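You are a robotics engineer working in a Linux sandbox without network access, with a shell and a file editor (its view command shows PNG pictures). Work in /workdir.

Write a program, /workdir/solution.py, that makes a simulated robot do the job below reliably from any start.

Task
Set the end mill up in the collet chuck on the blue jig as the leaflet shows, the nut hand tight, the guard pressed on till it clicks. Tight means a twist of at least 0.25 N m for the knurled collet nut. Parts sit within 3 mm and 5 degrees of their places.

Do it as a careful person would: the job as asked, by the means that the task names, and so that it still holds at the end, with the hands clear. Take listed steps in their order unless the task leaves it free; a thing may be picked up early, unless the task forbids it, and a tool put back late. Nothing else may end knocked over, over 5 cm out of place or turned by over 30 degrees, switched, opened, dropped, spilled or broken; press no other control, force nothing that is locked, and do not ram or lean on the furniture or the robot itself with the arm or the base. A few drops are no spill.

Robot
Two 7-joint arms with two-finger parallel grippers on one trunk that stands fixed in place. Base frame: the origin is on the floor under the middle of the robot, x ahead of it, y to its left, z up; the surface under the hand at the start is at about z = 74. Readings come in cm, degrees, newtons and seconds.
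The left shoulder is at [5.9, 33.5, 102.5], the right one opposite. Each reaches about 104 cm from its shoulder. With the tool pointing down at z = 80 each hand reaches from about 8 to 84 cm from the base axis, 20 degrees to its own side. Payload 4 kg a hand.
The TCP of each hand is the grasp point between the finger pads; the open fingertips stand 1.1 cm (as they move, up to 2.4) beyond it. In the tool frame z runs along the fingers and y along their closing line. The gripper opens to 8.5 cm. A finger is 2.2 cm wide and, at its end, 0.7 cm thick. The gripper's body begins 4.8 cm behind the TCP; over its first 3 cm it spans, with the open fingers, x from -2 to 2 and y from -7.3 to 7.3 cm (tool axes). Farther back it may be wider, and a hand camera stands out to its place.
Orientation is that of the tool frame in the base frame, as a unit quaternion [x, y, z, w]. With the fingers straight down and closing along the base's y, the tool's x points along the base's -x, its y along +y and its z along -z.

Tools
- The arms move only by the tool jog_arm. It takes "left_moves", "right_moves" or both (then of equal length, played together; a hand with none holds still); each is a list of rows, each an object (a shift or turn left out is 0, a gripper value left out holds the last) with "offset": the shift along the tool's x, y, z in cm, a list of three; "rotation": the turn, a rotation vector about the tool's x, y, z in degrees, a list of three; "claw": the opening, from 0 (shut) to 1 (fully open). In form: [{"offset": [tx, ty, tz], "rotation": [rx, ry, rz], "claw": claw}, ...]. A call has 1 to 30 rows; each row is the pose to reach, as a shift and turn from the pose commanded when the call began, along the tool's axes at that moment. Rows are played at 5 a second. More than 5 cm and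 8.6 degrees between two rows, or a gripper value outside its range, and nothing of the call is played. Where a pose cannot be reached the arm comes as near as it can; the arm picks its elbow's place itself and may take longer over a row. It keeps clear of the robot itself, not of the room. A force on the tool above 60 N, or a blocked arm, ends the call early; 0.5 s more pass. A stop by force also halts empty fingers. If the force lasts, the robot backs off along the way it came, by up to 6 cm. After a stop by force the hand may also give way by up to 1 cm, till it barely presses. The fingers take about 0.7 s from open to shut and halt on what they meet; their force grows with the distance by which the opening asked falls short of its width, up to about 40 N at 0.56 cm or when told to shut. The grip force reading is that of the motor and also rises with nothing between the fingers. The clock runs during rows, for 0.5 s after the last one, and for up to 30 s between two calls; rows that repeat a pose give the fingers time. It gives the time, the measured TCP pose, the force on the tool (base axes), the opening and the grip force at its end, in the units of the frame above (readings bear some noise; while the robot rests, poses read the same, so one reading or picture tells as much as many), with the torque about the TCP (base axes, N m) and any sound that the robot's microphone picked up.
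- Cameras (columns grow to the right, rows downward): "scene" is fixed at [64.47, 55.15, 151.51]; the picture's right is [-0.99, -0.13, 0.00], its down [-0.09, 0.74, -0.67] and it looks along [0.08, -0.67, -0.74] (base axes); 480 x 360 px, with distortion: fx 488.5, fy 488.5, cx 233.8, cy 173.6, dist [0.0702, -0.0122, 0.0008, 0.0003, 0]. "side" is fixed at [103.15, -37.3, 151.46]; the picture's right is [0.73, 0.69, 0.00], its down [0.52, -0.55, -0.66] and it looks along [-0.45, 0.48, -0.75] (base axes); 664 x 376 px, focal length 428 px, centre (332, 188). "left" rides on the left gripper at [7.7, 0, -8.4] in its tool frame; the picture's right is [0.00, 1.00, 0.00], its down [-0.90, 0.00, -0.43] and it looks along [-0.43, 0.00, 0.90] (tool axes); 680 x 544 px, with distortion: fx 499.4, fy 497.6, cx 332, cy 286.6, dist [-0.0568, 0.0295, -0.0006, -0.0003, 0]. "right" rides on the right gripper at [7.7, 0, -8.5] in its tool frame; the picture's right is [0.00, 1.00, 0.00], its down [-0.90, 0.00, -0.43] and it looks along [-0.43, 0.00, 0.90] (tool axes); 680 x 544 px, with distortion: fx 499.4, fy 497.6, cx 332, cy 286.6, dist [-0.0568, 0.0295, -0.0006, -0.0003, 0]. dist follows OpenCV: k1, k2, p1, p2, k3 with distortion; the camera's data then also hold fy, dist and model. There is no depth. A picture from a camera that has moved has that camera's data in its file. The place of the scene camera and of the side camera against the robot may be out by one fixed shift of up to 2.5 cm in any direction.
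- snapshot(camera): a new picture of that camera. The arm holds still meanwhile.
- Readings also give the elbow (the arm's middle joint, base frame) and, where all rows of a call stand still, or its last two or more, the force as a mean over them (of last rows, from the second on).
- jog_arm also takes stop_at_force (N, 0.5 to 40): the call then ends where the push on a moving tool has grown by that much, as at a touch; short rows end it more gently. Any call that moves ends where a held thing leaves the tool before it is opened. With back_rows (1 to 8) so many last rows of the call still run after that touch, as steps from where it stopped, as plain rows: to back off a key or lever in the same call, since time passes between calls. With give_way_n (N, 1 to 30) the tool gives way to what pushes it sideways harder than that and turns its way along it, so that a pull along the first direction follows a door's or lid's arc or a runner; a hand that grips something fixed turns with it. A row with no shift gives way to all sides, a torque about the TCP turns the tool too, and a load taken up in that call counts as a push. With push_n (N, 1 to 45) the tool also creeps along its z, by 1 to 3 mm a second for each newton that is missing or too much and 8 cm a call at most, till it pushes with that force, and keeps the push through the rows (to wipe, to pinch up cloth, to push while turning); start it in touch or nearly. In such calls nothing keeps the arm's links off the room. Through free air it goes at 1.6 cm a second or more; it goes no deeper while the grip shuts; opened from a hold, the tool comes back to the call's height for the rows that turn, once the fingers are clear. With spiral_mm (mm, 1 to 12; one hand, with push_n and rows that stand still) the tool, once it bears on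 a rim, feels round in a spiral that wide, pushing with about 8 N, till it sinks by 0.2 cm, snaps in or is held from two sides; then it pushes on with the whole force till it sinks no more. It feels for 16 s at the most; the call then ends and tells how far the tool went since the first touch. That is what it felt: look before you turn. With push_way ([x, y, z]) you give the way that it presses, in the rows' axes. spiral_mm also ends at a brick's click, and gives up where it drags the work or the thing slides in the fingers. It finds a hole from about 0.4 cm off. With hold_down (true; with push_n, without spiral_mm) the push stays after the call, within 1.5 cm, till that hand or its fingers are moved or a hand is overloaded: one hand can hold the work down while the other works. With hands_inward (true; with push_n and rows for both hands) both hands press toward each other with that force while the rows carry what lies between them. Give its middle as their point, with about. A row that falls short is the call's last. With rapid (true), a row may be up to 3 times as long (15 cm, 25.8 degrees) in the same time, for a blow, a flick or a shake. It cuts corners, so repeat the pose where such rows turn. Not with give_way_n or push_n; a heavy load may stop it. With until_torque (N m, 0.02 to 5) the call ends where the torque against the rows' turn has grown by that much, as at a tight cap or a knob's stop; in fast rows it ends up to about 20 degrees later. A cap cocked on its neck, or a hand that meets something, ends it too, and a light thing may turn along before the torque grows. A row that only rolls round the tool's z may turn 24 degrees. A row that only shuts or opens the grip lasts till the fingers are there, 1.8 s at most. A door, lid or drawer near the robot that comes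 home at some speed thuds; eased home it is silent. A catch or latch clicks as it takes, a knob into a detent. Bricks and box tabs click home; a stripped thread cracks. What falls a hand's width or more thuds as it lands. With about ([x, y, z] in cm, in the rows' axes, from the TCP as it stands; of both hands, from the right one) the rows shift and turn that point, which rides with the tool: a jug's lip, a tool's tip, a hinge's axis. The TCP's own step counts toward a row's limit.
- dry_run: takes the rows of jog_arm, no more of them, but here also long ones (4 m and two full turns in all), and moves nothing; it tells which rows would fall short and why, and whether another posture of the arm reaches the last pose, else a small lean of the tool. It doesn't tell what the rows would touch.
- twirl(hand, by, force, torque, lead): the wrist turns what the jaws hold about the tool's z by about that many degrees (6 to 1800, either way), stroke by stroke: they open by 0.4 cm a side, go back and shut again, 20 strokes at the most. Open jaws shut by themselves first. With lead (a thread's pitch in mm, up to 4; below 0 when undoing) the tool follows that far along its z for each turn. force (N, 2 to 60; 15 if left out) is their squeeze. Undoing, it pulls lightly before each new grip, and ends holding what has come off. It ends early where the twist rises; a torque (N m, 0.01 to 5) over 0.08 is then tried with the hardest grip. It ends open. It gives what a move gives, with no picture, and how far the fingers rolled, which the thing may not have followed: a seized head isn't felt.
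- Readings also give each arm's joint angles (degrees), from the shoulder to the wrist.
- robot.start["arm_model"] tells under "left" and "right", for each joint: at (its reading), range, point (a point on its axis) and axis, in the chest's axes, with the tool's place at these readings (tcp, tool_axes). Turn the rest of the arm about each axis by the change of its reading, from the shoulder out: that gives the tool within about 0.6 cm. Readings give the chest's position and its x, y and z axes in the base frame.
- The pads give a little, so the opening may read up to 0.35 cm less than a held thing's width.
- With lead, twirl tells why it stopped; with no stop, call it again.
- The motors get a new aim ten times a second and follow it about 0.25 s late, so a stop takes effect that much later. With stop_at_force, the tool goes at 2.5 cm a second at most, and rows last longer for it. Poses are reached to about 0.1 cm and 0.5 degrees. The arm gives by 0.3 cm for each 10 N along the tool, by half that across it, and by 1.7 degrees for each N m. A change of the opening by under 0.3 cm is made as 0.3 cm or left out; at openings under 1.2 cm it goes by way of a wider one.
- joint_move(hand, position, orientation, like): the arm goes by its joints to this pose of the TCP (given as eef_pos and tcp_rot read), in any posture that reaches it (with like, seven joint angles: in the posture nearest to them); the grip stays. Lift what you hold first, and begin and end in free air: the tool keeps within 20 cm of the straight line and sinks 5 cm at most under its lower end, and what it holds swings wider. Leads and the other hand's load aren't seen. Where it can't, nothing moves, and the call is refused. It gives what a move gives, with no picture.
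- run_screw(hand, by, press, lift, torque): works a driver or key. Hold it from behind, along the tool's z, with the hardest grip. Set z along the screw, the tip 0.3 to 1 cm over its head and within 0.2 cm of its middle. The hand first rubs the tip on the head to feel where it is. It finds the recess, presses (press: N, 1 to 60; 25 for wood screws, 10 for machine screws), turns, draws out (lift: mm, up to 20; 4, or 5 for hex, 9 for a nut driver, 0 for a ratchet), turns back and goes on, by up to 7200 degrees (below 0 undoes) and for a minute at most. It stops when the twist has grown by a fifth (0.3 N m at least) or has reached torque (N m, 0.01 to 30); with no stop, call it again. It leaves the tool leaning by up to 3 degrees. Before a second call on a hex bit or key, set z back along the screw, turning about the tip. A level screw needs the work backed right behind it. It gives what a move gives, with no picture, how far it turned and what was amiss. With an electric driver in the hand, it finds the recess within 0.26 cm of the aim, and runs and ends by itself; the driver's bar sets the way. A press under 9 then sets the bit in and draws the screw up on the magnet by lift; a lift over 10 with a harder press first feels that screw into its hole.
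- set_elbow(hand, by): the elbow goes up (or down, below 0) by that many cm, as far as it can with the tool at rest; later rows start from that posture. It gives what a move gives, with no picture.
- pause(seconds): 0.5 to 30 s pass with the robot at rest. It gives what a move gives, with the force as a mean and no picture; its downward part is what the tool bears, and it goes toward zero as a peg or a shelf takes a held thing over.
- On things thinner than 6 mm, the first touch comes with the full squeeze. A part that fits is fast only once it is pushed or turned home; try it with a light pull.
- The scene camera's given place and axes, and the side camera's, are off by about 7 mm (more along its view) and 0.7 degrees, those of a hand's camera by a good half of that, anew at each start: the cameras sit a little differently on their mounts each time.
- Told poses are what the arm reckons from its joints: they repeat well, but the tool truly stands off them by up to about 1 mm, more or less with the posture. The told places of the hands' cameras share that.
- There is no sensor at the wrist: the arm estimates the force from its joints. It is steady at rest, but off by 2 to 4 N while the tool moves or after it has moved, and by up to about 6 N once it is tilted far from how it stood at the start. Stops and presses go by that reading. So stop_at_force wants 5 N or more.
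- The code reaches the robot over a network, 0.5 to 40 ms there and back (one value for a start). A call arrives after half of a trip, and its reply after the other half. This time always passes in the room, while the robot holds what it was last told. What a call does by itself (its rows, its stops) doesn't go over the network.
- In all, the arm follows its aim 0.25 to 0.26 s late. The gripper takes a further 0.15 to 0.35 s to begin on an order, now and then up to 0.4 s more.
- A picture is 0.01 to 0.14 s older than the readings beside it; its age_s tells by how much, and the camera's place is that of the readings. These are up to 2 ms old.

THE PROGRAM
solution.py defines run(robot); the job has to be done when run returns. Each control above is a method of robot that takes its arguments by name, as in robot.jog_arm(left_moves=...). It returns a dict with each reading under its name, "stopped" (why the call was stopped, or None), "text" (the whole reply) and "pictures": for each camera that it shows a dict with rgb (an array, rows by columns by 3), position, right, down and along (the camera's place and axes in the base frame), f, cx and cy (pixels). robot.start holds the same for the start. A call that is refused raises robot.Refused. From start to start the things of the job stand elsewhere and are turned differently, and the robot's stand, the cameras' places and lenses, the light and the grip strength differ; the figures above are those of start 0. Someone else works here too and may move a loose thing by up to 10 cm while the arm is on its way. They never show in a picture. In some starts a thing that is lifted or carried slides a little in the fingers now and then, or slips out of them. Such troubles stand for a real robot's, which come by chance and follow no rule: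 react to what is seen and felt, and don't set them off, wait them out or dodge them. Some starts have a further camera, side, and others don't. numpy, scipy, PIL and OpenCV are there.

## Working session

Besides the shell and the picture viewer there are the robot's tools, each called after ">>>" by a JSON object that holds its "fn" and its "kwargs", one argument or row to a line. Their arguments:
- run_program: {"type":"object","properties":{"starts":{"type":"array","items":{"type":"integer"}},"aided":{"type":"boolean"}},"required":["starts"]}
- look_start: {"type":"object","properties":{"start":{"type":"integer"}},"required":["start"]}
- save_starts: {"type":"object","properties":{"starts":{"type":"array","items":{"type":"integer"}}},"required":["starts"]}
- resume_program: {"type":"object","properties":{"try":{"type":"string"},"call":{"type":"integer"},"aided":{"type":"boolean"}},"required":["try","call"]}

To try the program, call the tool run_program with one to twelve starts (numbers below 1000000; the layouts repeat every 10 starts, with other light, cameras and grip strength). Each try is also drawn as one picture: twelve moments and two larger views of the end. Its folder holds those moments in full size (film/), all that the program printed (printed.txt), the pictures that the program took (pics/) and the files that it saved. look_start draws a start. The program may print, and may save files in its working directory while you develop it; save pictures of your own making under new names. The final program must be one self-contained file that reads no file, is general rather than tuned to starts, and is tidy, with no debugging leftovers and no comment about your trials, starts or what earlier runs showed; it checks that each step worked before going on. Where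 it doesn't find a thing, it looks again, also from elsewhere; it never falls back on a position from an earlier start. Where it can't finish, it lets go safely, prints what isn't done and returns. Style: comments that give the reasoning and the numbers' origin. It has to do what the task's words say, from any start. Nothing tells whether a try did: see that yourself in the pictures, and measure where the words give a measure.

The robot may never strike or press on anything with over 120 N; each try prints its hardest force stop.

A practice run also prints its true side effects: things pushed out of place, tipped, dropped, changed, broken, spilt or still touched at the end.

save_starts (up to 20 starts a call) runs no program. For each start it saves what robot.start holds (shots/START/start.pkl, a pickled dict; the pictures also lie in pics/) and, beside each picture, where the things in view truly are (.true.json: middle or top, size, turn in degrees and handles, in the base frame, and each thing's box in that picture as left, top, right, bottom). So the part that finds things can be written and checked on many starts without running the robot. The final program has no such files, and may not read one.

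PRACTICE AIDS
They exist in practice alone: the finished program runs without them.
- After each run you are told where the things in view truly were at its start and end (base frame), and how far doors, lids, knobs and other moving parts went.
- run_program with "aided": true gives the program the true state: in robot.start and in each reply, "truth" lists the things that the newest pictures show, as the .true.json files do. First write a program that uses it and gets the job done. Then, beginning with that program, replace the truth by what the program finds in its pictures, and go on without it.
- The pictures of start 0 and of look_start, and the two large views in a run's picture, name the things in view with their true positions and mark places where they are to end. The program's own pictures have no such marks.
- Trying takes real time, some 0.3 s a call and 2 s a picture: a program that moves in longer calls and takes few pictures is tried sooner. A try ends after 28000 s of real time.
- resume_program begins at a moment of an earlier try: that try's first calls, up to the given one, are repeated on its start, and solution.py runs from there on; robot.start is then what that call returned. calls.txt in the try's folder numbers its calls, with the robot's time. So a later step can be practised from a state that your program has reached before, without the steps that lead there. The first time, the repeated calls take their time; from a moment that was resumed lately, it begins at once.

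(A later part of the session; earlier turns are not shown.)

```bash
cd /workdir && cat src/40_vision.py src/50_arm.py
```

```text
# --------------------------------------------------------------------------- seeing

class View:
    """One picture, freed of distortion, with its camera's pose and the hands that stand in it."""

    def __init__(self, picture, side, hands):
        self.lens = np.array([[picture["f"], 0, picture["cx"]],
                              [0, picture.get("fy", picture["f"]), picture["cy"]], [0, 0, 1.0]])
        rgb = np.asarray(picture["rgb"], np.float32)
        self.size = np.array(rgb.shape[1::-1])
        maps = cv2.initUndistortRectifyMap(self.lens, np.array(picture.get("dist", np.zeros(5)), float),
                                           None, self.lens, rgb.shape[1::-1], cv2.CV_32FC1)
        self.rgb = np.clip(cv2.remap(rgb, *maps, cv2.INTER_CUBIC, borderMode=cv2.BORDER_REPLICATE), 0, 255)
        axes = np.column_stack([picture["right"], picture["down"], picture["along"]])
        self.told = frame(picture["position"], Rotation.from_matrix(axes).as_matrix())
        self.pose, self.side = self.told, side
        # The camera's reading is finer than the tool's, so the own hand is placed from it.
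        self.hands = [Body(hands[0].shape, self.told @ inverse(CAMERA)), hands[1]]

        # Edges as the colour structure tensor: its trace is the squared contrast, and the complex
        # number (xx - yy) + 2i xy carries twice the edge's direction. Neither depends on which side
        # is the brighter one, which on shiny metal changes with the view.
        smooth = cv2.GaussianBlur(np.sqrt(self.rgb + 20), (0, 0), 1.0)
        dy, dx = np.gradient(smooth, axis=(0, 1))
        self.contrast = (dx * dx + dy * dy).sum(2)
        self.doubled = ((dx + 1j * dy) ** 2).sum(2).astype(np.complex64)
        # The median stands for the camera's grain and the wood's figure; an edge has to beat both.
        self.edginess = self.doubled / (self.contrast + 9 * np.median(self.contrast))

    def project(self, points, pose=None):
        """Pixels of points of the base frame, as complex numbers: column + i row."""
        local = apply(inverse(self.pose if pose is None else pose), points) @ self.lens.T
        return (local[..., 0] + 1j * local[..., 1]) / np.maximum(local[..., 2], 0.1)

    def point_at(self, pixels, height):
        """Where the rays through these pixels reach a height."""
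        pixels = np.asarray(pixels)
        rays = np.stack([pixels.real, pixels.imag, np.ones(pixels.shape)], -1)
        rays = rays @ (self.pose[:3, :3] @ np.linalg.inv(self.lens)).T
        return self.pose[:3, 3] + rays * ((height - self.pose[2, 3]) / rays[..., 2:])

    def contains(self, pixels, margin=4):
        return ((pixels.real > margin) & (pixels.real < self.size[0] - margin - 1)
                & (pixels.imag > margin) & (pixels.imag < self.size[1] - margin - 1))

    def outline(self, body, others):
        """The body's visible edge points (base frame), their normals and their lengths in the picture."""
        eye = self.pose[:3, 3]
        points, onward = body.shape.outline(apply(inverse(body.pose), eye))
        points, onward = apply(body.pose, points), onward @ body.pose[:3, :3].T
        seen = self.contains(self.project(points)) & (points[:, 2] > TABLE - 0.3)
        seen[seen] = ~hidden(points[seen], eye, [body, *others, *self.hands])
        points, onward = points[seen], onward[seen]
        along = self.project(points + onward / 2) - self.project(points - onward / 2)
        return points, 1j * along / (abs(along) + 1e-9), abs(along)

    def agreement(self, pixels, normals):
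        """1 where a clear edge with that normal runs through the pixel, 0 on plain ground, -1 across an edge."""
        columns = np.clip(np.rint(pixels.real).astype(int), 0, self.size[0] - 1)
        rows = np.clip(np.rint(pixels.imag).astype(int), 0, self.size[1] - 1)
        return (self.edginess[rows, columns] * np.conj(normals) ** 2).real * self.contains(pixels, 1)

    def matches(self, body, others, reach):
        """Pairs each outline point with the nearest clear edge within reach pixels along its normal."""
        points, normals, lengths = self.outline(body, others)
        offsets = steps(reach + 0.5, 0.5)
        probes = self.project(points)[:, None] + normals[:, None] * offsets
        where = [probes.imag, probes.real]
        strength = np.sqrt(np.maximum(0, map_coordinates(self.contrast, where, order=1) + (
            map_coordinates(self.doubled, where, order=1) * np.conj(normals[:, None]) ** 2).real))
        before, here, after = strength[:, :-2], strength[:, 1:-1], strength[:, 2:]
        merit = np.maximum(self.agreement(probes[:, 1:-1], normals[:, None]), 0) * (here >= before) * (here > after)
        best = np.arange(len(points)), (merit * np.exp(-(offsets[1:-1] / reach) ** 2)).argmax(1)
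        peak = 0.25 * (before - after)[best] / np.minimum((before - 2 * here + after)[best], -1e-9)
        found = probes[:, 1:-1][best] + normals * np.clip(peak, -0.5, 0.5)
        return Matches(apply(inverse(body.pose), points), found, normals, merit[best] ** 2 * lengths / 3)


class Matches(namedtuple("Matches", "points pixels normals weights")):
    def misses(self, view, pose, camera=None):
        """How many pixels the outline of a body at this pose lies off the edges found."""
        return ((view.project(apply(pose, self.points), camera) - self.pixels) * np.conj(self.normals)).real


def settle(misses, weights, change, stiffness):
    """Gauss-Newton on the misses, with a pull of the unknowns toward zero.

    Misses well over 0.7 px lose their weight (Cauchy), so a wrongly paired edge hardly counts.
    """
    nudges = 1e-3 * np.eye(len(change))
    off = misses(change)
    slopes = np.array([misses(change + nudge) - off for nudge in nudges]) * 1e3
    for softness in (4, 2, 1, 0.7, 0.7, 0.7):
        pull = slopes * weights / (1 + (off / softness) ** 2)
        change = change - np.linalg.solve(pull @ slopes.T + stiffness * np.eye(len(change)),
                                          pull @ off + stiffness * change)
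        off = misses(change)
    return change


def scores(views, body, others, shifts=np.zeros((1, 3))):
    """The mean agreement along the body's outline in the views, for each shift of the body."""
    total, length = np.zeros(len(shifts)), 30.0     # the head start keeps scraps of outline from scoring
    for view in views:
        points, normals, lengths = view.outline(body, others)
        total += view.agreement(view.project(points + shifts[:, None]), normals) @ lengths
        length += lengths.sum()
    return total / length


def search(views, shape, poses, shifts, others):
    """The best of the poses, each tried at all the shifts, and its score."""
    table = np.array([scores(views, Body(shape, pose), others, shifts) for pose in poses])
    which, shift = np.unravel_index(table.argmax(), table.shape)
    return shifted(poses[which], shifts[shift]), table.max()


def refine(views, body, others, slack, about=None):
    """Fits the body's pose to the edges next to its outline; gives the pose and its score.

    slack: how far the body may be expected to shift along and turn about three axes: those of
    the frame about, else those of the base frame through the body's origin.
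    """
    start, slack = body.pose, np.array(slack, float)
    about = frame(start[:3, 3]) if about is None else about

    def posed(change):
        change = change * slack
        return about @ frame(change[:3], rotation(change[3:])) @ inverse(about) @ start

    change = np.zeros(6)
    for reach in (4, 3, 2):
        pairs = [view.matches(Body(body.shape, posed(change)), others, reach) for view in views]
        change = settle(lambda x: np.concatenate([found.misses(view, posed(x)) for view, found in zip(views, pairs)]),
                        np.concatenate([found.weights for found in pairs]), change, 1)
    return posed(change), scores(views, Body(body.shape, posed(change)), others)[0]


def fit_on_table(views, body, others, reach=0.5):
    """The best fit of a thing that rests on the table, within reach of where it is thought to be."""
    middle = apply(body.pose, body.shape.middle)
    step = np.degrees(0.12 / body.shape.radius)
    poses = [turned(body.pose, turn * UP, middle) for turn in steps(2 * step, step)]
    pose, _ = search(views, body.shape, poses, grid((level(0), reach, 0.1), (level(90), reach, 0.1)), others)
    return refine(views, Body(body.shape, pose), others, [0.3, 0.3, 0.05, 0.01, 0.01, 3], frame(middle))


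def sweep(view, shape, rest, period, others, count=4):
    """Looks all over the table for a thing; gives its best fits as (pose, score), the best first.

    rest is its pose on the table at the origin; period is the turn after which it looks the same.
    Its outline from above is slid over a plan of the picture's edges, at each heading in turn.
    """
    points, onward = shape.outline(apply(inverse(rest), 200 * UP))
    points, onward = apply(rest, points), onward @ rest[:3, :3].T @ [1, 1j, 0]
    seen = ~hidden(points, 200 * UP, [Body(shape, rest)])
    height = np.median(points[seen, 2])
    seen &= abs(points[:, 2] - height) < 1.2            # edges at other heights shift with the view
    points, onward = points[seen] @ [1, 1j, 0], onward[seen]

    edges = view.edginess.copy()                        # what is already accounted for is rubbed out
    coarse = np.add.outer(1j * np.arange(5, view.size[1], 10), np.arange(5, view.size[0], 10))
    known = hidden(view.point_at(coarse.ravel(), height), view.pose[:3, 3], view.hands).reshape(coarse.shape)
    known = cv2.resize(known.astype(np.uint8), tuple(view.size))
    for body in others:
        pixels = view.project(view.outline(body, others)[0])
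        known[pixels.imag.astype(int), pixels.real.astype(int)] = 1
    edges[cv2.dilate(known, np.ones((5, 5), np.uint8)) > 0] = 0

    step = max(0.12, shape.radius / 35)
    plan = np.add.outer(1j * np.arange(-30, 30, step), np.arange(-27, 27, step)) + view.pose[:3, 3] @ [1, 1j, 0]
    pixels = view.project(np.stack([plan.real, plan.imag, np.full(plan.shape, height)], -1))
    along_y, along_x = np.gradient(pixels)
    blur = 0.4 * np.median(abs(along_x))
    edges = sum(factor * cv2.remap(cv2.GaussianBlur(half, (0, 0), blur), pixels.real.astype(np.float32),
                                   pixels.imag.astype(np.float32), cv2.INTER_LINEAR)
                for factor, half in ((1, edges.real), (1j, edges.imag)))
    slope = np.conj(np.sqrt(edges))                     # the edges' directions, from the picture into the plan
    edges = abs(edges) * np.exp(2j * np.angle((slope * along_x).real + 1j * (slope * along_y).real))
    edges = (edges * (plan.real > TABLE_FRONT)).astype(np.complex64)

    half = int(abs(points).max() / step) + 2
    best, best_heading = np.zeros(plan.shape), np.zeros(plan.shape)
    for heading in np.arange(0, period, np.degrees(2 / half)):
        turn = np.exp(1j * np.radians(heading))
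        cells = np.rint(points * turn / step) + half * (1 + 1j)
        stencil = np.zeros((2 * half + 1,) * 2, np.complex64)
        np.add.at(stencil, (cells.imag.astype(int), cells.real.astype(int)), (1j * turn * onward) ** 2 / (abs(onward) + 1e-9))
        total = cv2.filter2D(edges.real, -1, stencil.real) + cv2.filter2D(edges.imag, -1, stencil.imag)
        best_heading[total > best] = heading
        best = np.maximum(best, total)

    fits = []
    for _ in range(count):
        cell = np.unravel_index(best.argmax(), best.shape)
        pose = frame((plan[cell].real, plan[cell].imag, 0), rotation(best_heading[cell] * UP)) @ rest
        fits.append(fit_on_table([view], Body(shape, pose), others))
        best[abs(plan - plan[cell]) < 0.8 * shape.radius] = 0
    return sorted(fits, key=lambda fit: -fit[1])


def register(view, body, others):
    """Shifts the view, with its hand, till a body whose pose is known lies on its edges in it.

    That takes out what the arm reckons wrongly in this posture, some 0.1 cm.
    """
    start, change = view.pose, np.zeros(3)
    for reach in (4, 2):
        found = view.matches(body, others, reach)
        change = settle(lambda x: found.misses(view, body.pose, shifted(start, 0.1 * x)), found.weights, change, 2)
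        view.pose = shifted(start, 0.1 * change)
    view.hands[0] = Body(view.hands[0].shape, shifted(view.hands[0].pose, 0.1 * change))
    return view


def calibrate(views, jig):
    """Fits the jig's pose and each camera's seat on its hand to views that show the jig.

    A camera sits off its told place by the same amount in all views. Its own fingers, close by,
    give its place; the jig, which stands still while it is seen from all sides, gives its aim.
    Returns the jig's pose and the seats by side.
    """
    sides = sorted({view.side for view in views})
    # The unknowns in units of their spread: the jig's place and heading; per camera 0.5 cm and
    # 0.5 degrees; per view 0.06 cm for what the arm reckons wrongly in that posture.
    spread = np.r_[1, 1, 0.3, 3, np.full(6 * len(sides), 0.5), np.full(3 * len(views), 0.06)]

    def unpack(change):
        placing, seats, errors = np.split(change * spread, [4, 4 + 6 * len(sides)])
        mounts = {side: frame(shift, rotation(turn)) for side, (shift, turn) in zip(sides, seats.reshape(-1, 2, 3))}
        return shifted(turned(jig, placing[3] * UP, jig[:3, 3]), placing[:3]), mounts, errors.reshape(-1, 3)

    def misses(change):
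        pose, mounts, errors = unpack(change)
        return np.concatenate([found.misses(view, seen, view.told @ mounts[view.side])
                               for view, error, pair in zip(views, errors, pairs)
                               for found, seen in zip(pair, (shifted(pose, -error), view.hands[0].pose))])

    def shift_to(view, body, reach, step):
        """How far from its pose, within reach cm, the body shows in the view; and its score there."""
        right, down, along = view.pose[:3, :3].T
        poses = [shifted(body.pose, depth * along) for depth in steps(reach, 3 * step)]
        pose, score = search([view], body.shape, poses, grid((right, reach, step), (down, reach, step)), [])
        return pose[:3, 3] - body.pose[:3, 3], score

    change = np.zeros(len(spread))
    for number, side in enumerate(sides):
        tries = [(view, *shift_to(view, view.hands[0], 1.3, 0.05)) for view in views if view.side == side]
        view, shift, _ = max(tries, key=lambda found: found[2])
        change[4 + 6 * number:][:3] = -shift @ view.pose[:3, :3] / 0.5
    for reach in (1.8, 0.2, 0):
        pose, mounts, errors = unpack(change)
        pairs = []
        for view, error in zip(views, errors):
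            view.pose = view.told @ mounts[view.side]
            seen = shifted(pose, -error)
            seen = shifted(seen, shift_to(view, Body(JIG, seen), reach, 0.1)[0])
            pairs.append([view.matches(body, [], 3) for body in (Body(JIG, seen), view.hands[0])])
        change = settle(misses, np.concatenate([found.weights for pair in pairs for found in pair]), change, 2)
    pose, mounts, errors = unpack(change)
    for view, error in zip(views, errors):
        view.pose = shifted(view.told @ mounts[view.side], error)
    return pose, mounts

# --------------------------------------------------------------------------- the arms

OPEN = 8.5


def viewpoint(target, distance, axes):
    """The tool pose with these axes at which the hand's camera looks at target from that distance."""
    return frame(target - axes @ apply(CAMERA, (0, 0, distance)), axes)


class Arm:
    def __init__(self, rig, side):
        self.rig, self.side = rig, side
        self.outward = 1 if side == "left" else -1      # the sign of y on this arm's side
        self.mount = np.eye(4)                          # how the camera sits off its told place
        model = rig.reading["arm_model"][side]
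        points = np.array(model["point"], float)
        self.shoulder = points[1] + rig.reading["chest position"]
        self.limits = np.array(model["range"], float)
        self.signs = np.array([-self.outward, 1, self.outward, 1, self.outward, 1, self.outward])
        self.upper, self.fore, self.hand = np.linalg.norm(
            np.diff([points[1], points[3], points[5], model["tcp"]], axis=0), axis=1)

    def read(self, name):
        return np.array(self.rig.reading[f"{self.side}_{name}"], float)

    @property
    def pose(self):
        return frame(self.read("eef_pos"), Rotation.from_quat(self.read("tcp_rot")).as_matrix())

    @property
    def gap(self):
        return float(self.read("finger_gap"))

    @property
    def body(self):
        return Body(hand_shape(round(self.gap, 2)), self.pose)

    @property
    def other(self):
        return self.rig.right if self is self.rig.left else self.rig.left

    def posture(self, pose, near=None):
        """Joint angles that reach a tool pose, and how awkward they are (inf: out of reach).

        With all joints at zero the arm points straight up, the tool's x backward, and the axes are
        z y z y z y z; the arms' angles are mirror images. So shoulder and wrist are Euler angles,
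        and the elbow is free on a circle about the line between them.
        """
        wrist = pose[:3, 3] - self.hand * pose[:3, 2] - self.shoulder
        span = np.linalg.norm(wrist)
        cosine = (span ** 2 - self.upper ** 2 - self.fore ** 2) / (2 * self.upper * self.fore)
        if abs(cosine) > 0.96:                          # all but stretched, or folded
            return None, np.inf
        bend, way = np.degrees(np.arccos(cosine)), wrist / span
        along = (span ** 2 + self.upper ** 2 - self.fore ** 2) / (2 * span)
        swivel = np.arange(-10, 100, 5.0)               # from elbow on top to elbow out at the side
        top = unit(UP - way[2] * way) * np.sqrt(self.upper ** 2 - along ** 2)
        elbows = along * way + Rotation.from_rotvec(np.outer(-self.outward * swivel, way), degrees=True).apply(top)
        z, y = unit(elbows), unit(np.cross(elbows, wrist))
        upper = Rotation.from_matrix(np.stack([np.cross(y, z), y, z], -1))
        hand = (upper * Rotation.from_euler("y", bend, degrees=True)).inv() * Rotation.from_matrix(
            pose[:3, :3] * [-1, -1, 1])
        angles = np.c_[upper.as_euler("ZYZ", degrees=True), np.full(len(swivel), bend),
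                       hand.as_euler("ZYZ", degrees=True)]
        flipped = angles * [1, 1, 1, 1, 1, -1, 1] + [0, 0, 0, 0, 180, 0, 180]
        angles = wrap(np.vstack([angles, flipped])) * self.signs
        room = np.minimum(angles - self.limits[:, 0], self.limits[:, 1] - angles).min(1)
        sideways = np.tile(self.outward * (elbows[:, 1] + self.shoulder[1]), 2)
        cost = (((np.tile(swivel, 2) - 30) / 30) ** 2 + (angles[:, 4] / 120) ** 2
                + (np.maximum(35 - abs(angles[:, 5]), 0) / 12) ** 2     # a straight wrist jams
                + (np.maximum(30 - room, 0) / 12) ** 2)
        if near is not None:
            cost += (abs(angles - near).max(1) / 100) ** 2
        # A wall stands at the table's end, so the elbows stay as far in as they are at the start.
        cost[(room < 6) | (sideways > 44) | (sideways < 20)] = np.inf
        return angles[cost.argmin()], cost.min()

    def reached(self, joints):
        """The tool pose at these joint angles, within about a cm."""
        angles = joints * self.signs
        upper = Rotation.from_euler("ZYZ", angles[:3], degrees=True).as_matrix()
        fore = upper @ rotation([0, angles[3], 0])
        hand = fore @ Rotation.from_euler("ZYZ", angles[4:], degrees=True).as_matrix()
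        return frame(self.shoulder + self.upper * upper[:, 2] + self.fore * fore[:, 2] + self.hand * hand[:, 2],
                     hand * [-1, -1, 1])

    def route(self, start, goal, skin, obstacles, joints=None):
        """The lowest clear way up from start, across, and down to goal, or None.

        Across is a straight line or, given the joints at the start, an even turn of all joints.
        Gives the two upper corners and the joints at the second.
        """
        for height in np.arange(min(start[2, 3], goal[2, 3]), TABLE + 42, 1.5):
            first, last = (shifted(end, max(height - end[2, 3], 0) * UP) for end in (start, goal))
            (leaving, cost), shares = self.posture(first, joints), np.linspace(0, 1, 15)
            arriving, more = self.posture(last, leaving)
            if not np.isfinite(more) or not np.isfinite(cost) and height > start[2, 3]:
                continue
            way = [between(first, last, share) for share in shares]
            if joints is not None:
                leaving = leaving if height > start[2, 3] else joints
                straight, way = way, [self.reached(leaving + share * (arriving - leaving)) for share in shares]
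                # joint_move refuses ways that sink 5 cm or stray 20 cm.
                if (min(pose[2, 3] for pose in way) < min(first[2, 3], last[2, 3]) - 3.5
                        or max(apart(*pair)[0] for pair in zip(way, straight)) > 17):
                    continue
            if clearance(np.vstack([apply(pose, skin) for pose in way]), obstacles) > (1.5 if joints is None else 4):
                return first, last, arriving
        return None

    def travel(self, goal, obstacles, load=None):
        """Takes the hand, with a load (a Body in the tool frame), over the obstacles to a pose."""
        skin = hand_shape(round(self.gap, 1)).skin
        if load is not None:
            skin = np.vstack([skin, apply(load.pose, load.shape.skin)])
        distance, angle = apart(self.pose, goal)
        # Jogs go straight but let the elbow drift, so they serve for carrying and for short ways.
        if angle < (70 if load else 15) and (load or distance < 12):
            route = self.route(self.pose, goal, skin, obstacles)
            if route:
                return all(self.arrive(corner) for corner in (*route[:2], goal))
        hub = np.array([56, 22 * self.outward, TABLE + 34])
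        hubs = [frame(hub, tool_axes(-15 * self.outward, 20, under)) for under in (False, True)]
        for stops in ([], hubs[:1], hubs[1:], hubs, hubs[::-1]):
            if self.swings([*stops, goal], skin, obstacles):
                return apart(self.pose, goal)[0] < 0.6
        raise Trouble(f"the {self.side} arm finds no way to {np.round(goal[:3, 3])}")

    def swings(self, stops, skin, obstacles):
        """Goes through the stops by the joints, if there is a clear way through all of them."""
        pose, joints, legs = self.pose, self.read("joint angles"), []
        for stop in stops:
            legs.append(self.route(pose, stop, skin, obstacles, joints))
            if legs[-1] is None:
                return False
            pose, joints = stop, legs[-1][2]
        for stop, (first, last, joints) in zip(stops, legs):
            if not self.arrive(first):
                break
            try:
                self.rig.call("joint_move", hand=self.side, position=last[:3, 3].tolist(), like=joints.tolist(),
                              orientation=Rotation.from_matrix(last[:3, :3]).as_quat().tolist())
            except self.rig.robot.Refused:
                return False
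            if self.rig.reading["stopped"] or not self.arrive(stop):
                break
        return True

    def arrive(self, pose):
        """Goes straight to a pose unless it is there already; tells whether it got there."""
        distance, angle = apart(self.pose, pose)
        return distance < 0.25 and angle < 1.5 or not self.move(pose)["stopped"]

    def play(self, poses, gaps=None, **options):
        """One jog through absolute poses."""
        rows = []
        for pose, gap in zip(poses, gaps or itertools.repeat(None)):
            step = inverse(self.pose) @ pose
            rows.append({"offset": step[:3, 3].tolist(), "rotation": turn_of(step[:3, :3]).tolist()})
            if gap is not None:
                rows[-1]["claw"] = float(np.clip(gap / OPEN, 0, 1))
        return self.rig.call("jog_arm", **{f"{self.side}_moves": rows}, **options)

    def move(self, pose, step=3.0, gap=None, **options):
        """Goes straight to a pose in rows of step cm; gives the reply of the last call."""
        while True:
            distance, angle = apart(self.pose, pose)
            count = int(max(distance / step, angle / 7)) + 1
            poses = [between(self.pose, pose, (row + 1) / count) for row in range(min(count, 30))]
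            reply = self.play(poses, [gap] * len(poses), **options)
            if count <= 30 or reply["stopped"] or apart(self.pose, poses[-1])[0] > 1:
                return reply

    def open(self, gap):
        return self.rig.call("jog_arm", **{f"{self.side}_moves": [{"claw": float(np.clip(gap / OPEN, 0, 1))}] * 3})

    def look(self):
        picture = self.rig.robot.snapshot(camera=self.side)["pictures"][self.side]
        view = View(picture, self.side, [self.body, self.other.body])
        view.pose = view.told @ self.mount
        return view


class Rig:
    """The robot with its latest readings."""

    def __init__(self, robot):
        self.robot, self.reading = robot, robot.start
        self.arms = self.left, self.right = Arm(self, "left"), Arm(self, "right")

    def call(self, name, **arguments):
        self.reading = getattr(self.robot, name)(**arguments)
        return self.reading
```

```bash
cd /workdir && cat src/60_job.py; cat dev/hook.py dev/dv.py dev/rl.py; cat build.sh py; cat /tmp/s1.py
```

```text
# --------------------------------------------------------------------------- the job

# width: what the jaws close on; depth: how far below its top the fingertips take it; seat: its top
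# when in place, over the jig's foot; into: the thing whose top it has to find; rack and slot: where
# it is kept, and the place of its top there.
Part = namedtuple("Part", "name shape length width depth seat into rack slot")
PARTS = [Part("holder", HOLDER, 12.3, 3.0, 2.4, 14.0, "jig", "stand", (0, 0, 14.0)),
         Part("collet", COLLET, 3.8, 2.0, 1.3, 15.0, "holder", "block", (-6, 0, 5.2)),
         Part("mill", MILL, 8.9, 1.0, 3.5, 20.1, "collet", "block", (0, 0, 9.3)),
         Part("nut", NUT, 2.6, 4.2, 2.0, 15.85, "mill", None, None),
         Part("guard", GUARD, 3.6, 1.8, 1.8, 20.5, "mill", "block", (6, 0, 5.0))]
LOOKOUTS = [(68, 17), (68, -17), (58, 30), (58, -30), (78, 30), (78, -30), (56, 0), (78, 0)]
SEEN = 0.45
TILT = 25


def note(*words):
    pass


class Job:
    def __init__(self, robot):
        self.rig = Rig(robot)
        # Until the things are found, all that could stand on the table counts as in the way.
        self.things = {"unknown": Body(Shape([Box((45, -55, 0), (95, 55, 14))], spacing=9), frame(TABLE * UP))}
        self.placed = []

    def others(self, *names):
        return [body for name, body in self.things.items() if name not in names]

    def other_arm(self, arm):
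        return self.rig.right if arm is self.rig.left else self.rig.left

    def arm_for(self, place):
        return self.rig.left if place[1] > 0 else self.rig.right

    def go(self, arm, pose, load=None):
        other = self.other_arm(arm)
        if not arm.travel(pose, self.others() + [Body(hand_shape(round(other.gap, 1)), other.pose)], load):
            raise Trouble(f"the {arm.side} arm was stopped on its way")

    def park(self, arm):
        if arm.outward * arm.pose[1, 3] < 18:
            self.go(arm, frame((60, 22 * arm.outward, TABLE + 28), tool_axes(-10 * arm.outward, TILT, arm.pose[2, 0] < 0)))

    # ----------------------------------------------------------------------- finding

    def find_jig(self):
        for x, y in LOOKOUTS:
            arm = self.arm_for((x, y))
            self.park(self.other_arm(arm))
            self.go(arm, viewpoint(np.array([x, y, TABLE]), 42, tool_axes(-10 * arm.outward, 0, True)))
            view = arm.look()
            red, _, blue = view.rgb.transpose(2, 0, 1)
            pose, score = spot(view, JIG, blobs(view, blue > 1.35 * red, TABLE + 4, 50, 400), 180, [])
            note("jig", score, pose)
            if score > 0.55:
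                return pose
        raise Trouble("the jig is not to be seen")

    def calibrate(self):
        jig = self.find_jig()
        views = []
        for arm in self.rig.arms:
            self.park(self.other_arm(arm))
            looks = [(40, 20, 5, True), (24, 30, 20, True), (20, 30, 25, False), (26, -5, 45, False), (36, 65, 30, False)]
            for distance, heading, tilt, under in looks:
                self.go(arm, viewpoint(jig[:3, 3] + 7 * UP, distance, tool_axes(-heading * arm.outward, tilt, under)))
                views.append((arm, arm.look()))
        jig, fits = calibrate(views, jig)
        note("calibrated", np.array(fits), jig, *[np.r_[a.mount[:3, 3], turn_of(a.mount[:3, :3])] for a in self.rig.arms])
        if np.median(fits) < 0.6:
            raise Trouble("the cameras do not agree on where the jig is")
        self.things["jig"] = Body(JIG, jig)

    def survey(self, place):
        """Looks down on a place of the table and notes the racks and parts that show there."""
        arm = self.arm_for(place)
        self.park(self.other_arm(arm))
        self.go(arm, viewpoint(np.r_[place[:2], TABLE], 37, tool_axes(-10 * arm.outward, 28)))
        if arm.gap < OPEN - 0.3:
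            arm.open(OPEN)
        view = arm.look()
        fixed = [self.things[name] for name in ["jig"] + self.placed]
        light = view.rgb.sum(2) / np.median(view.rgb.sum(2))
        warmth = view.rgb[..., 0] / (view.rgb[..., 2] + 1)
        grey = warmth < 0.78 * np.median(warmth)
        racks = [("stand", STAND, blobs(view, light < 0.55, TABLE + 1, 50, 260), 90),
                 ("block", BLOCK, blobs(view, grey & (light > 0.8), TABLE + 2.6, 45, 150), 180)]
        found = []
        for name, shape, places, period in racks:
            pose, score = spot(view, shape, places, period, fixed)
            note(name, len(places), score, pose)
            if score > SEEN:
                self.things[name] = Body(shape, pose)
                found.append(name)
        waiting = [part for part in PARTS if part.name not in self.placed]
        if "block" in found:
            self.orient_block(view, [part for part in waiting if part.rack == "block"])
        for part in waiting:
            if part.rack in found:
                pose, score = self.in_rack(view, part)
            elif part.rack is None:
                pose, score = None, 0
                for middle in blobs(view, light < 0.4, TABLE + 2, 7, 35):
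                    start, _ = search([view], NUT, [frame(np.r_[middle[:2], TABLE + 2.6])], grid((level(0), 1.5, 0.1), (level(90), 1.5, 0.1)), fixed)
                    pose, score = max((pose, score), refine([view], Body(NUT, start), fixed, FLAT), key=lambda f: f[1])
            else:
                continue
            note(part.name, score, pose)
            if score > SEEN:
                self.things[part.name] = Body(part.shape, pose)
                found.append(part.name)
        return found

    def orient_block(self, view, parts):
        """The block looks the same from both ends; the parts in it tell them apart."""
        pose = self.things["block"].pose
        ways = [pose, turned(pose, 180 * UP, pose[:3, 3])]
        ends = [view.project(apply(way, (6, 0, 4.5))) for way in ways]
        redness = [np.divide(*cv2.getRectSubPix(view.rgb, (9, 9), (end.real, end.imag)).mean((0, 1))[:2]) for end in ends]
        self.things["block"] = Body(BLOCK, ways[int(np.argmax(redness))])

    def in_rack(self, view, part):
        others = self.others("unknown", part.name)
        start = self.things[part.rack].pose @ frame(part.slot)
        pose, _ = search([view], part.shape, [start], grid((level(0), 0.3, 0.05), (level(90), 0.3, 0.05)), others)
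        if part.name == "holder":
            pose, _ = search([view], part.shape, [pose @ frame(axes=rotation(turn * UP)) for turn in range(0, 180, 2)], grid(), others)
        return refine([view], Body(part.shape, pose), others, [0.1, 0.1, 0.05, 1, 1, 3])

    def find(self, part):
        known = [self.things[name].pose[:2, 3] + [0, 6] for name in (part.name, part.rack) if name in self.things]
        for place in known[:1] + LOOKOUTS:
            if part.name in self.survey(np.array(place, float)):
                return self.things[part.name].pose
        raise Trouble(f"the {part.name} is not to be seen")

    # ----------------------------------------------------------------------- picking

    def seat(self, part):
        return self.things["jig"].pose @ frame(part.seat * UP)

    def plan_grip(self, arm, part, pose):
        """The tool pose that takes the part with the most room and the easiest postures."""
        skin, others = hand_shape(part.width + 1.8).skin, self.others(part.name)
        plans = []
        for heading, tilt in itertools.product(range(-90, 91, 5), (TILT, TILT - 7, TILT + 10)):
            axes = tool_axes(heading, tilt)
            grip = frame(pose[:3, 3] - part.depth * UP - axes @ (-0.5, 0, finger_reach(part.width)), axes)
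            cost = arm.posture(grip)[1] + arm.posture(shifted(grip, 12 * UP))[1] + ((tilt - TILT) / 7) ** 2
            if part.name == "holder":
                cost += self.plan_seat(arm, part, inverse(grip) @ pose)[1]
            else:
                cost += ((heading + 25 * arm.outward) / 50) ** 2
            if np.isfinite(cost):
                room = clearance(np.vstack([apply(shifted(grip, rise * UP), skin) for rise in (0, 1.5, 3)]), others, False)
                if room > 0.2:
                    plans.append((cost + 3 / room, grip, room))
        if not plans:
            raise Trouble(f"there is no room to take the {part.name}")
        best = min(plans, key=lambda plan: plan[0])
        note("grip", best[0], best[2], heading_of(best[1][:3, 2]), best[1])
        return best[1]

    def plan_seat(self, arm, part, held):
        """The heading of the part in its seat that suits the arm best: the part's pose, and the cost."""
        plans = []
        for turn in (0, 180) if part.name == "holder" else range(0, 360, 10):
            seat = self.seat(part) @ frame(axes=rotation(turn * UP))
            tool = seat @ inverse(held)
            cost = arm.posture(tool)[1] + arm.posture(shifted(tool, 8 * UP))[1]
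            plans.append((seat, cost + (wrap(heading_of(tool[:3, 2]) + 25 * arm.outward) / 30) ** 2))
        return min(plans, key=lambda plan: plan[1])

    def close_look(self, arm, part):
        """Checks from close by that the part is still where it was, and measures it anew."""
        view = arm.look()
        before = self.things[part.name].pose
        if part.rack:
            rack = self.things[part.rack]
            others = self.others(part.rack)
            pose, _ = search([view], rack.shape, [rack.pose], grid((level(0), 0.5, 0.1), (level(90), 0.5, 0.1)), others)
            pose, score = refine([view], Body(rack.shape, pose), others, FLAT)
            note("near", part.rack, score, pose)
            if score < SEEN:
                raise Trouble(f"the {part.rack} is no longer where it was")
            self.things[part.rack] = Body(rack.shape, pose)
            pose, score = self.in_rack(view, part)
        else:
            others = self.others(part.name)
            pose, _ = search([view], part.shape, [before], grid((level(0), 0.5, 0.1), (level(90), 0.5, 0.1)), others)
            pose, score = refine([view], Body(part.shape, pose), others, FLAT)
            if score < SEEN:
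                raise Trouble(f"the {part.name} is no longer where it was")
        note("near", part.name, score, pose)
        self.things[part.name] = Body(part.shape, pose)
        return pose

    def pick(self, arm, part):
        """Takes the part and lifts it clear; gives its pose in the tool frame."""
        grip = self.plan_grip(arm, part, self.things[part.name].pose)
        self.go(arm, shifted(grip, (part.depth + 6) * UP))
        pose = self.close_look(arm, part)
        grip = self.plan_grip(arm, part, pose)
        arm.open(part.width + 1.8)
        arm.move(shifted(grip, (part.depth + 1) * UP), stop_at_force=10)
        if arm.move(grip, stop_at_force=8)["stopped"]:
            raise Trouble(f"the hand touched something on its way to the {part.name}")
        arm.look()
        arm.open(0)
        note("gap", arm.gap)
        if abs(arm.gap - part.width) > 0.3:
            raise Trouble(f"the jaws missed the {part.name}")
        held = inverse(arm.pose) @ pose
        held[1, 3] = 0
        del self.things[part.name]
        rim = {"stand": 8.8, "block": 2.6, None: 0}[part.rack]
        arm.move(shifted(arm.pose, (TABLE + rim + 2 + part.length - pose[2, 3]) * UP), step=2)
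        self.check_hold(arm, part)
        return held

    def check_hold(self, arm, part):
        if arm.gap < part.width - 0.4:
            raise Trouble(f"the {part.name} slipped out of the fingers")

    # ----------------------------------------------------------------------- placing

    def watch(self, arm, height):
        """Sets the arm's camera beside the chuck, looking at it almost level."""
        axes = tool_axes(-80 * arm.outward, 50, True)
        self.go(arm, viewpoint(self.things["jig"].pose[:3, 3] + height * UP, 25, axes))
        if arm.gap < OPEN - 0.3:
            arm.open(OPEN)

    def sight(self, arm, part, held):
        """Measures how the part lies in the fingers, from both hands' cameras."""
        views = [arm.look(), self.other_arm(arm).look()]
        tool, pose = arm.pose, arm.pose @ held
        pads = apply(tool, (0, 0, finger_reach(part.width) - 1))
        across = np.cross(tool[:3, 1], pose[:3, 2])
        poses = [turned(pose, turn * tool[:3, 1], pads) for turn in steps(12, 1.5)]
        shifts = grid((pose[:3, 2], 1.2, 0.1), (across, 0.6, 0.1), (tool[:3, 1], 0.15, 0.075))
        pose, _ = search(views, part.shape, poses, shifts, self.others())
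        pose, score = refine(views, Body(part.shape, pose), self.others(), [0.2, 0.2, 0.2, 1.5, 1.5, 3], pads)
        note("held", part.name, score, pose, apply(pose, -part.length * UP), apply(arm.pose @ held, -part.length * UP))
        return inverse(tool) @ pose

    def insert(self, arm, part, held):
        mouth = self.things[part.into].pose[:3, 3] + (9.8 * UP if part.into == "jig" else 0)
        load = lambda: Body(part.shape, held)
        seat, _ = self.plan_seat(arm, part, held)
        hover = frame(mouth + (part.length + 1.5) * UP, seat[:3, :3])
        self.go(arm, hover @ inverse(held), load())
        for _ in range(3):
            self.check_hold(arm, part)
            held = self.sight(arm, part, held)
            goal = hover @ inverse(held)
            distance, angle = apart(arm.pose, goal)
            arm.move(goal)
            if distance < 0.2 and angle < 2:
                break
        reply = arm.move(shifted(seat, -0.1 * UP) @ inverse(held), step=0.4, stop_at_force=16 if part.name in ("guard", "holder") else 7)
        note("inserted", (arm.pose @ held), reply["stopped"], arm.read("ft_force"))
        arm.look(), self.other_arm(arm).look()
        arm.open(part.width + 1.8)
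        top = max(self.things[name].pose[2, 3] for name in ["jig"] + self.placed)
        arm.move(shifted(arm.pose, (max(top, seat[2, 3]) + 5 - arm.pose[2, 3]) * UP))
        arm.open(OPEN)

    def inspect(self, arm, part):
        views = [arm.look(), self.other_arm(arm).look()]
        others = self.others(part.name)
        pose, _ = search(views, part.shape, [self.seat(part)], grid((level(0), 0.3, 0.075), (level(90), 0.3, 0.075), (UP, 1.2, 0.1)), others)
        pose, score = refine(views, Body(part.shape, pose), others, [0.1, 0.1, 0.2, 1.5, 1.5, 3])
        note("seated", part.name, score, pose)
        self.things[part.name] = Body(part.shape, pose)
        self.placed.append(part.name)

    def tighten(self, arm, part):
        centre = self.things["holder"].pose[:3, 3]
        def grip(heading, sink=0.0):
            axes = tool_axes(heading, 28)
            return frame(np.r_[centre[:2], self.seat(part)[2, 3] - 0.3 - 1.8 - sink] - axes @ (-0.5, 0, finger_reach(part.width)), axes)
        first = 45 - 30 * arm.outward
        self.park(self.other_arm(arm))
        self.go(arm, shifted(grip(first - 45), 9 * UP))
        arm.open(5.6)
        arm.move(grip(first - 45), stop_at_force=8)
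        stops = 0
        for stroke in range(24):
            now = heading_of(arm.pose[:3, 2])
            back = [grip(h) for h in np.linspace(now, first, int(abs(first - now) / 8) + 2)]
            arm.play([back[0]] * 3 + back[1:] + [back[-1]] * 4, [5.6] * (len(back) + 2) + [0] * 4)
            rest = arm.read("moment")[2]
            reply = arm.play([grip(first - 6 * k, 0.004 * k) for k in range(1, 16)], until_torque=0.45)
            note("stroke", stroke, reply["stopped"], heading_of(arm.pose[:3, 2]), rest, arm.read("moment"), arm.read("ft_force"), arm.gap, arm.read("elbow"))
            stops = stops + 1 if reply["stopped"] else 0
            if stops == 3:
                break
        arm.open(5.6)
        arm.move(shifted(arm.pose, 10 * UP))
        self.watch(self.other_arm(arm), 18)
        self.go(arm, shifted(grip(first - 45), 10 * UP))
        arm.open(OPEN)
        self.placed.remove("nut")
        self.inspect(arm, part)
        self.placed.remove("mill")
        self.inspect(arm, PARTS[2])

    def install(self, part):
        for attempt in range(3):
            try:
                pose = self.find(part)
                arm = self.arm_for(pose[:3, 3])
                self.watch(self.other_arm(arm), 18)
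                held = self.pick(arm, part)
                self.insert(arm, part, held)
                self.inspect(arm, part)
                return arm
            except Trouble as trouble:
                print(trouble)
                arm.open(part.width + 1.8)
                arm.move(shifted(arm.pose, 8 * UP))
        raise Trouble("gave up")


def run(robot):
    job = Job(robot)
    try:
        job.calibrate()
        for place in LOOKOUTS[:2]:
            job.survey(np.array(place, float))
        del job.things["unknown"]
        for part in PARTS:
            arm = job.install(part)
            if part.name == "nut":
                job.tighten(arm, part)
        for arm in job.rig.arms:
            job.park(arm)
    except Trouble as trouble:
        print(trouble)

# ---- development hook (not part of the final program)
import pickle, traceback
np.set_printoptions(suppress=True, precision=2, linewidth=200)
class Tap:
    def __init__(s, robot):
        s._r = robot; s.Refused = robot.Refused; s.start = robot.start; s.log = [('start', {}, robot.start)]; s.truth = {}
        s._t(robot.start)
    def _t(s, rep):
        T = rep.get('truth')
        if T:
            for t in (T['things'] if isinstance(T, dict) else T): s.truth[t['name'].split()[-1]] = t
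    def __getattr__(s, name):
        def f(**kw):
            try: rep = getattr(s._r, name)(**kw)
            except s.Refused as e:
                s.log.append((name, kw, {'refused': str(e)})); print('   >> REFUSED', name, e); raise
            s.log.append((name, kw, rep)); s._t(rep)
            extra = [l.split('; the commanded')[0] for l in rep['text'].split('\n') if l and not l.startswith(('left_', 'right_', 'time_s', 'chest', 'left joints', 'right joints', 'stops so far'))]
            if extra and name != 'snapshot': print('   >>', len(s.log) - 1, extra)
            return rep
        return f
    def save(s):
        out = []
        for n, kw, rep in s.log:
            rep = dict(rep)
            if n == 'snapshot' or n == 'start':
                rep['pictures'] = {k: dict(v, rgb=cv2.imencode('.png', np.asarray(v['rgb']))[1]) for k, v in rep['pictures'].items()}
            out.append((n, kw, rep))
        pickle.dump(out, open('log.pkl', 'wb'))
import time as _time
_t0 = _time.time()
def note(*w):
    def f(x):
        if isinstance(x, np.ndarray) and x.shape == (4, 4):
            return f"@{x[:3,3]} yaw {heading_of(x[:3,0]):.1f} axis {np.degrees(x[:2,2]).round(1) if x[2,2] > .9 else x[:3,2]}"
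        return f"{x:.2f}" if isinstance(x, (float, np.floating)) else str(x)
    T = [TAP.truth[k] for k in w[:2] if isinstance(k, str) and k in TAP.truth]
    print(f"[{len(TAP.log)-1} {_time.time()-_t0:.0f}s]", *map(f, w), *[f"  T {t['centre']} {t['yaw']} {t['tilt']} {t['foot_top_z']}" for t in T], flush=True)
_run = run
def run(robot):
    global TAP
    TAP = Tap(robot)
    try: _run(TAP)
    finally: TAP.save()
"""offline views + overlays"""
from rl import *
from lib import *
import lib,time
class FA:
    def __init__(s,side): s.side=side; s.mount=np.eye(4)
ARMS={'left':FA('left'),'right':FA('right')}
def hands(r): return [Body(hand_shape(round(r[s+'_finger_gap'],2)),frame(r[s+'_eef_pos'],Rotation.from_quat(r[s+'_tcp_rot']).as_matrix())) for s in('left','right')]
def mk(L,i):
    side=L[i][1]['camera']; v=View(pic(L,i),side,hands(reading(L,i))[::1 if side=='left' else -1]); v.pose=v.told@ARMS[v.side].mount; v.i=i; return v
def overlay(v,bodies,others=(),size=None,sc=3,mid=None,text=''):
    P=[v.outline(b,[o for o in list(others)+list(bodies) if o is not b]) for b in bodies]
    px=np.concatenate([v.project(p[0]) for p in P]); nm=np.concatenate([p[1] for p in P]); ag=v.agreement(px,nm)
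    if mid is None: mid=(px.real.min()+px.real.max())/2+1j*(px.imag.min()+px.imag.max())/2 if len(px) else 340+270j
    if size is None: size=max(np.ptp(px.real),np.ptp(px.imag))+30 if len(px) else 400; sc=480/size
    W=int(size*sc); M=np.array([[sc,0,W/2-sc*mid.real],[0,sc,W/2-sc*mid.imag]])
    im=cv2.warpAffine(v.rgb,M,(W,W),flags=cv2.INTER_CUBIC); im=np.clip(255*(np.maximum(im,0)/255)**.75,0,255).astype(np.uint8)
    for p,a in zip(px,ag):
        q=M@[p.real,p.imag,1]; cv2.circle(im,(int(q[0]*16),int(q[1]*16)),16,(0,255,0) if a>.4 else (255,0,0),-1,cv2.LINE_AA,4)
    if getattr(v,'pose')[2,1]>0.3: im=im[::-1,::-1].copy()
    cv2.putText(im,f"{getattr(v,'i','')} {text}",(3,14),0,0.5,(255,255,0),1); return im
def showmount():
    for a in ARMS.values(): print(a.side,a.mount[:3,3],turn_of(a.mount[:3,:3]))

def cal(L,idx):
    for a in ARMS.values(): a.mount=np.eye(4)
    V=[mk(L,i) for i in idx]; jig,m=calibrate(V,frame((73.3,2.2,74)))
    for k in m: ARMS[k].mount=m[k]
    print('jig',jig[:3,3],heading_of(jig[:3,0]),np.array([scores([v],Body(JIG,jig),[])[0] for v in V]),np.array([scores([v],Body(v.hands[0].shape,shifted(v.hands[0].pose,v.pose[:3,3]-(v.told@m[v.side])[:3,3])),[])[0] for v in V])); showmount(); return jig
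def calc(n,idx=None):
    import os
    L=loadlog(n); f=f'/tmp/cal{n}.pkl'
    if idx is not None or not os.path.exists(f):
        jig=cal(L,idx); pickle.dump((jig,{k:a.mount for k,a in ARMS.items()}),open(f,'wb'))
    jig,m=pickle.load(open(f,'rb'))
    for k in m: ARMS[k].mount=m[k]
    return L,jig
"""replay-log helpers"""
import sys,pickle,glob; sys.path[:0]=['/workdir','/workdir/dev']
import numpy as np, cv2
from lm import tile
np.set_printoptions(suppress=True,precision=2,linewidth=200)
def path(n): return glob.glob(f'/workdir/runs/{int(n):03d}_*')[0] if str(n).isdigit() else n
def loadlog(n):
    L=pickle.load(open(path(n)+'/log.pkl','rb'))
    for name,kw,rep in L:
        for v in rep.get('pictures',{}).values():
            if v['rgb'].ndim<3: v['rgb']=cv2.imdecode(v['rgb'],1)
    return L
def pic(L,i): return next(iter(L[i][2]['pictures'].values()))
def reading(L,i):
    while 'left_eef_pos' not in L[i][2]: i-=1
    return L[i][2]
def truth(L,i): return {t['name'].split()[-1]:t for t in L[i][2].get('truth',[])}
if __name__=='__main__':
    L=loadlog(sys.argv[1]); idx=eval(sys.argv[4]) if len(sys.argv)>4 else range(len(L)); sc=float(sys.argv[3]); ims=[]
    for i in idx:
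        if i>=len(L) or L[i][0]!='snapshot': continue
        im=cv2.resize(pic(L,i)['rgb'],None,fx=sc,fy=sc,interpolation=cv2.INTER_CUBIC if sc>1 else cv2.INTER_AREA)
        cv2.putText(im,f"{i} {L[i][1]['camera']}",(3,14),0,0.5,(255,0,0),1); ims.append(im)
    tile(ims,int(sys.argv[2]),'/tmp/a.png')
#!/bin/bash
# ./build.sh            final program;  ./build.sh dev [experiment.py]   with logging hook
cd /workdir
cat src/*.py > lib.py
if [ "$1" = dev ]; then cat lib.py $2 dev/hook.py > solution.py; else cp lib.py solution.py; fi
python3 -m py_compile solution.py && wc -l solution.py
#!/bin/bash
cd /workdir; PYTHONPATH=$PYTHONPATH:/workdir/dev:/workdir OMP_NUM_THREADS=1 OPENBLAS_NUM_THREADS=1 exec python3 "$@"
from dv import *
L,jig=calc(16); J=Body(JIG,jig); ims=[]
def pr(n,F,t): print('  ',n,f'{time.time()-t:.1f}s',[(p[:2,3].round(1).tolist(),round(heading_of(p[:3,0])),round(s,2)) for p,s in F])
for i in (2,38,41,74,141):
    v=mk(L,i); print(i); O=[]
    for n,sh,rest,per in (('jig',JIG,frame(74*UP),180),('stand',STAND,frame(74*UP),90),('block',BLOCK,frame(74*UP),180),('nut',NUT,frame(76.6*UP),1)):
        t=time.time(); F=sweep(v,sh,rest,per,O,3); pr(n,F,t)
        if F[0][1]>.5: O.append(Body(sh,F[0][0]))
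    if i==141:
        t=time.time(); F=sweep(v,MILL,frame((4.45,0,74.5),rotation([0,90,0])),180,O); pr('mill',F,t); O.append(Body(MILL,F[0][0]))
    if O: ims.append(overlay(v,O,size=680,sc=1,mid=340+272j))
tile(ims,3,'/tmp/a.png')
```

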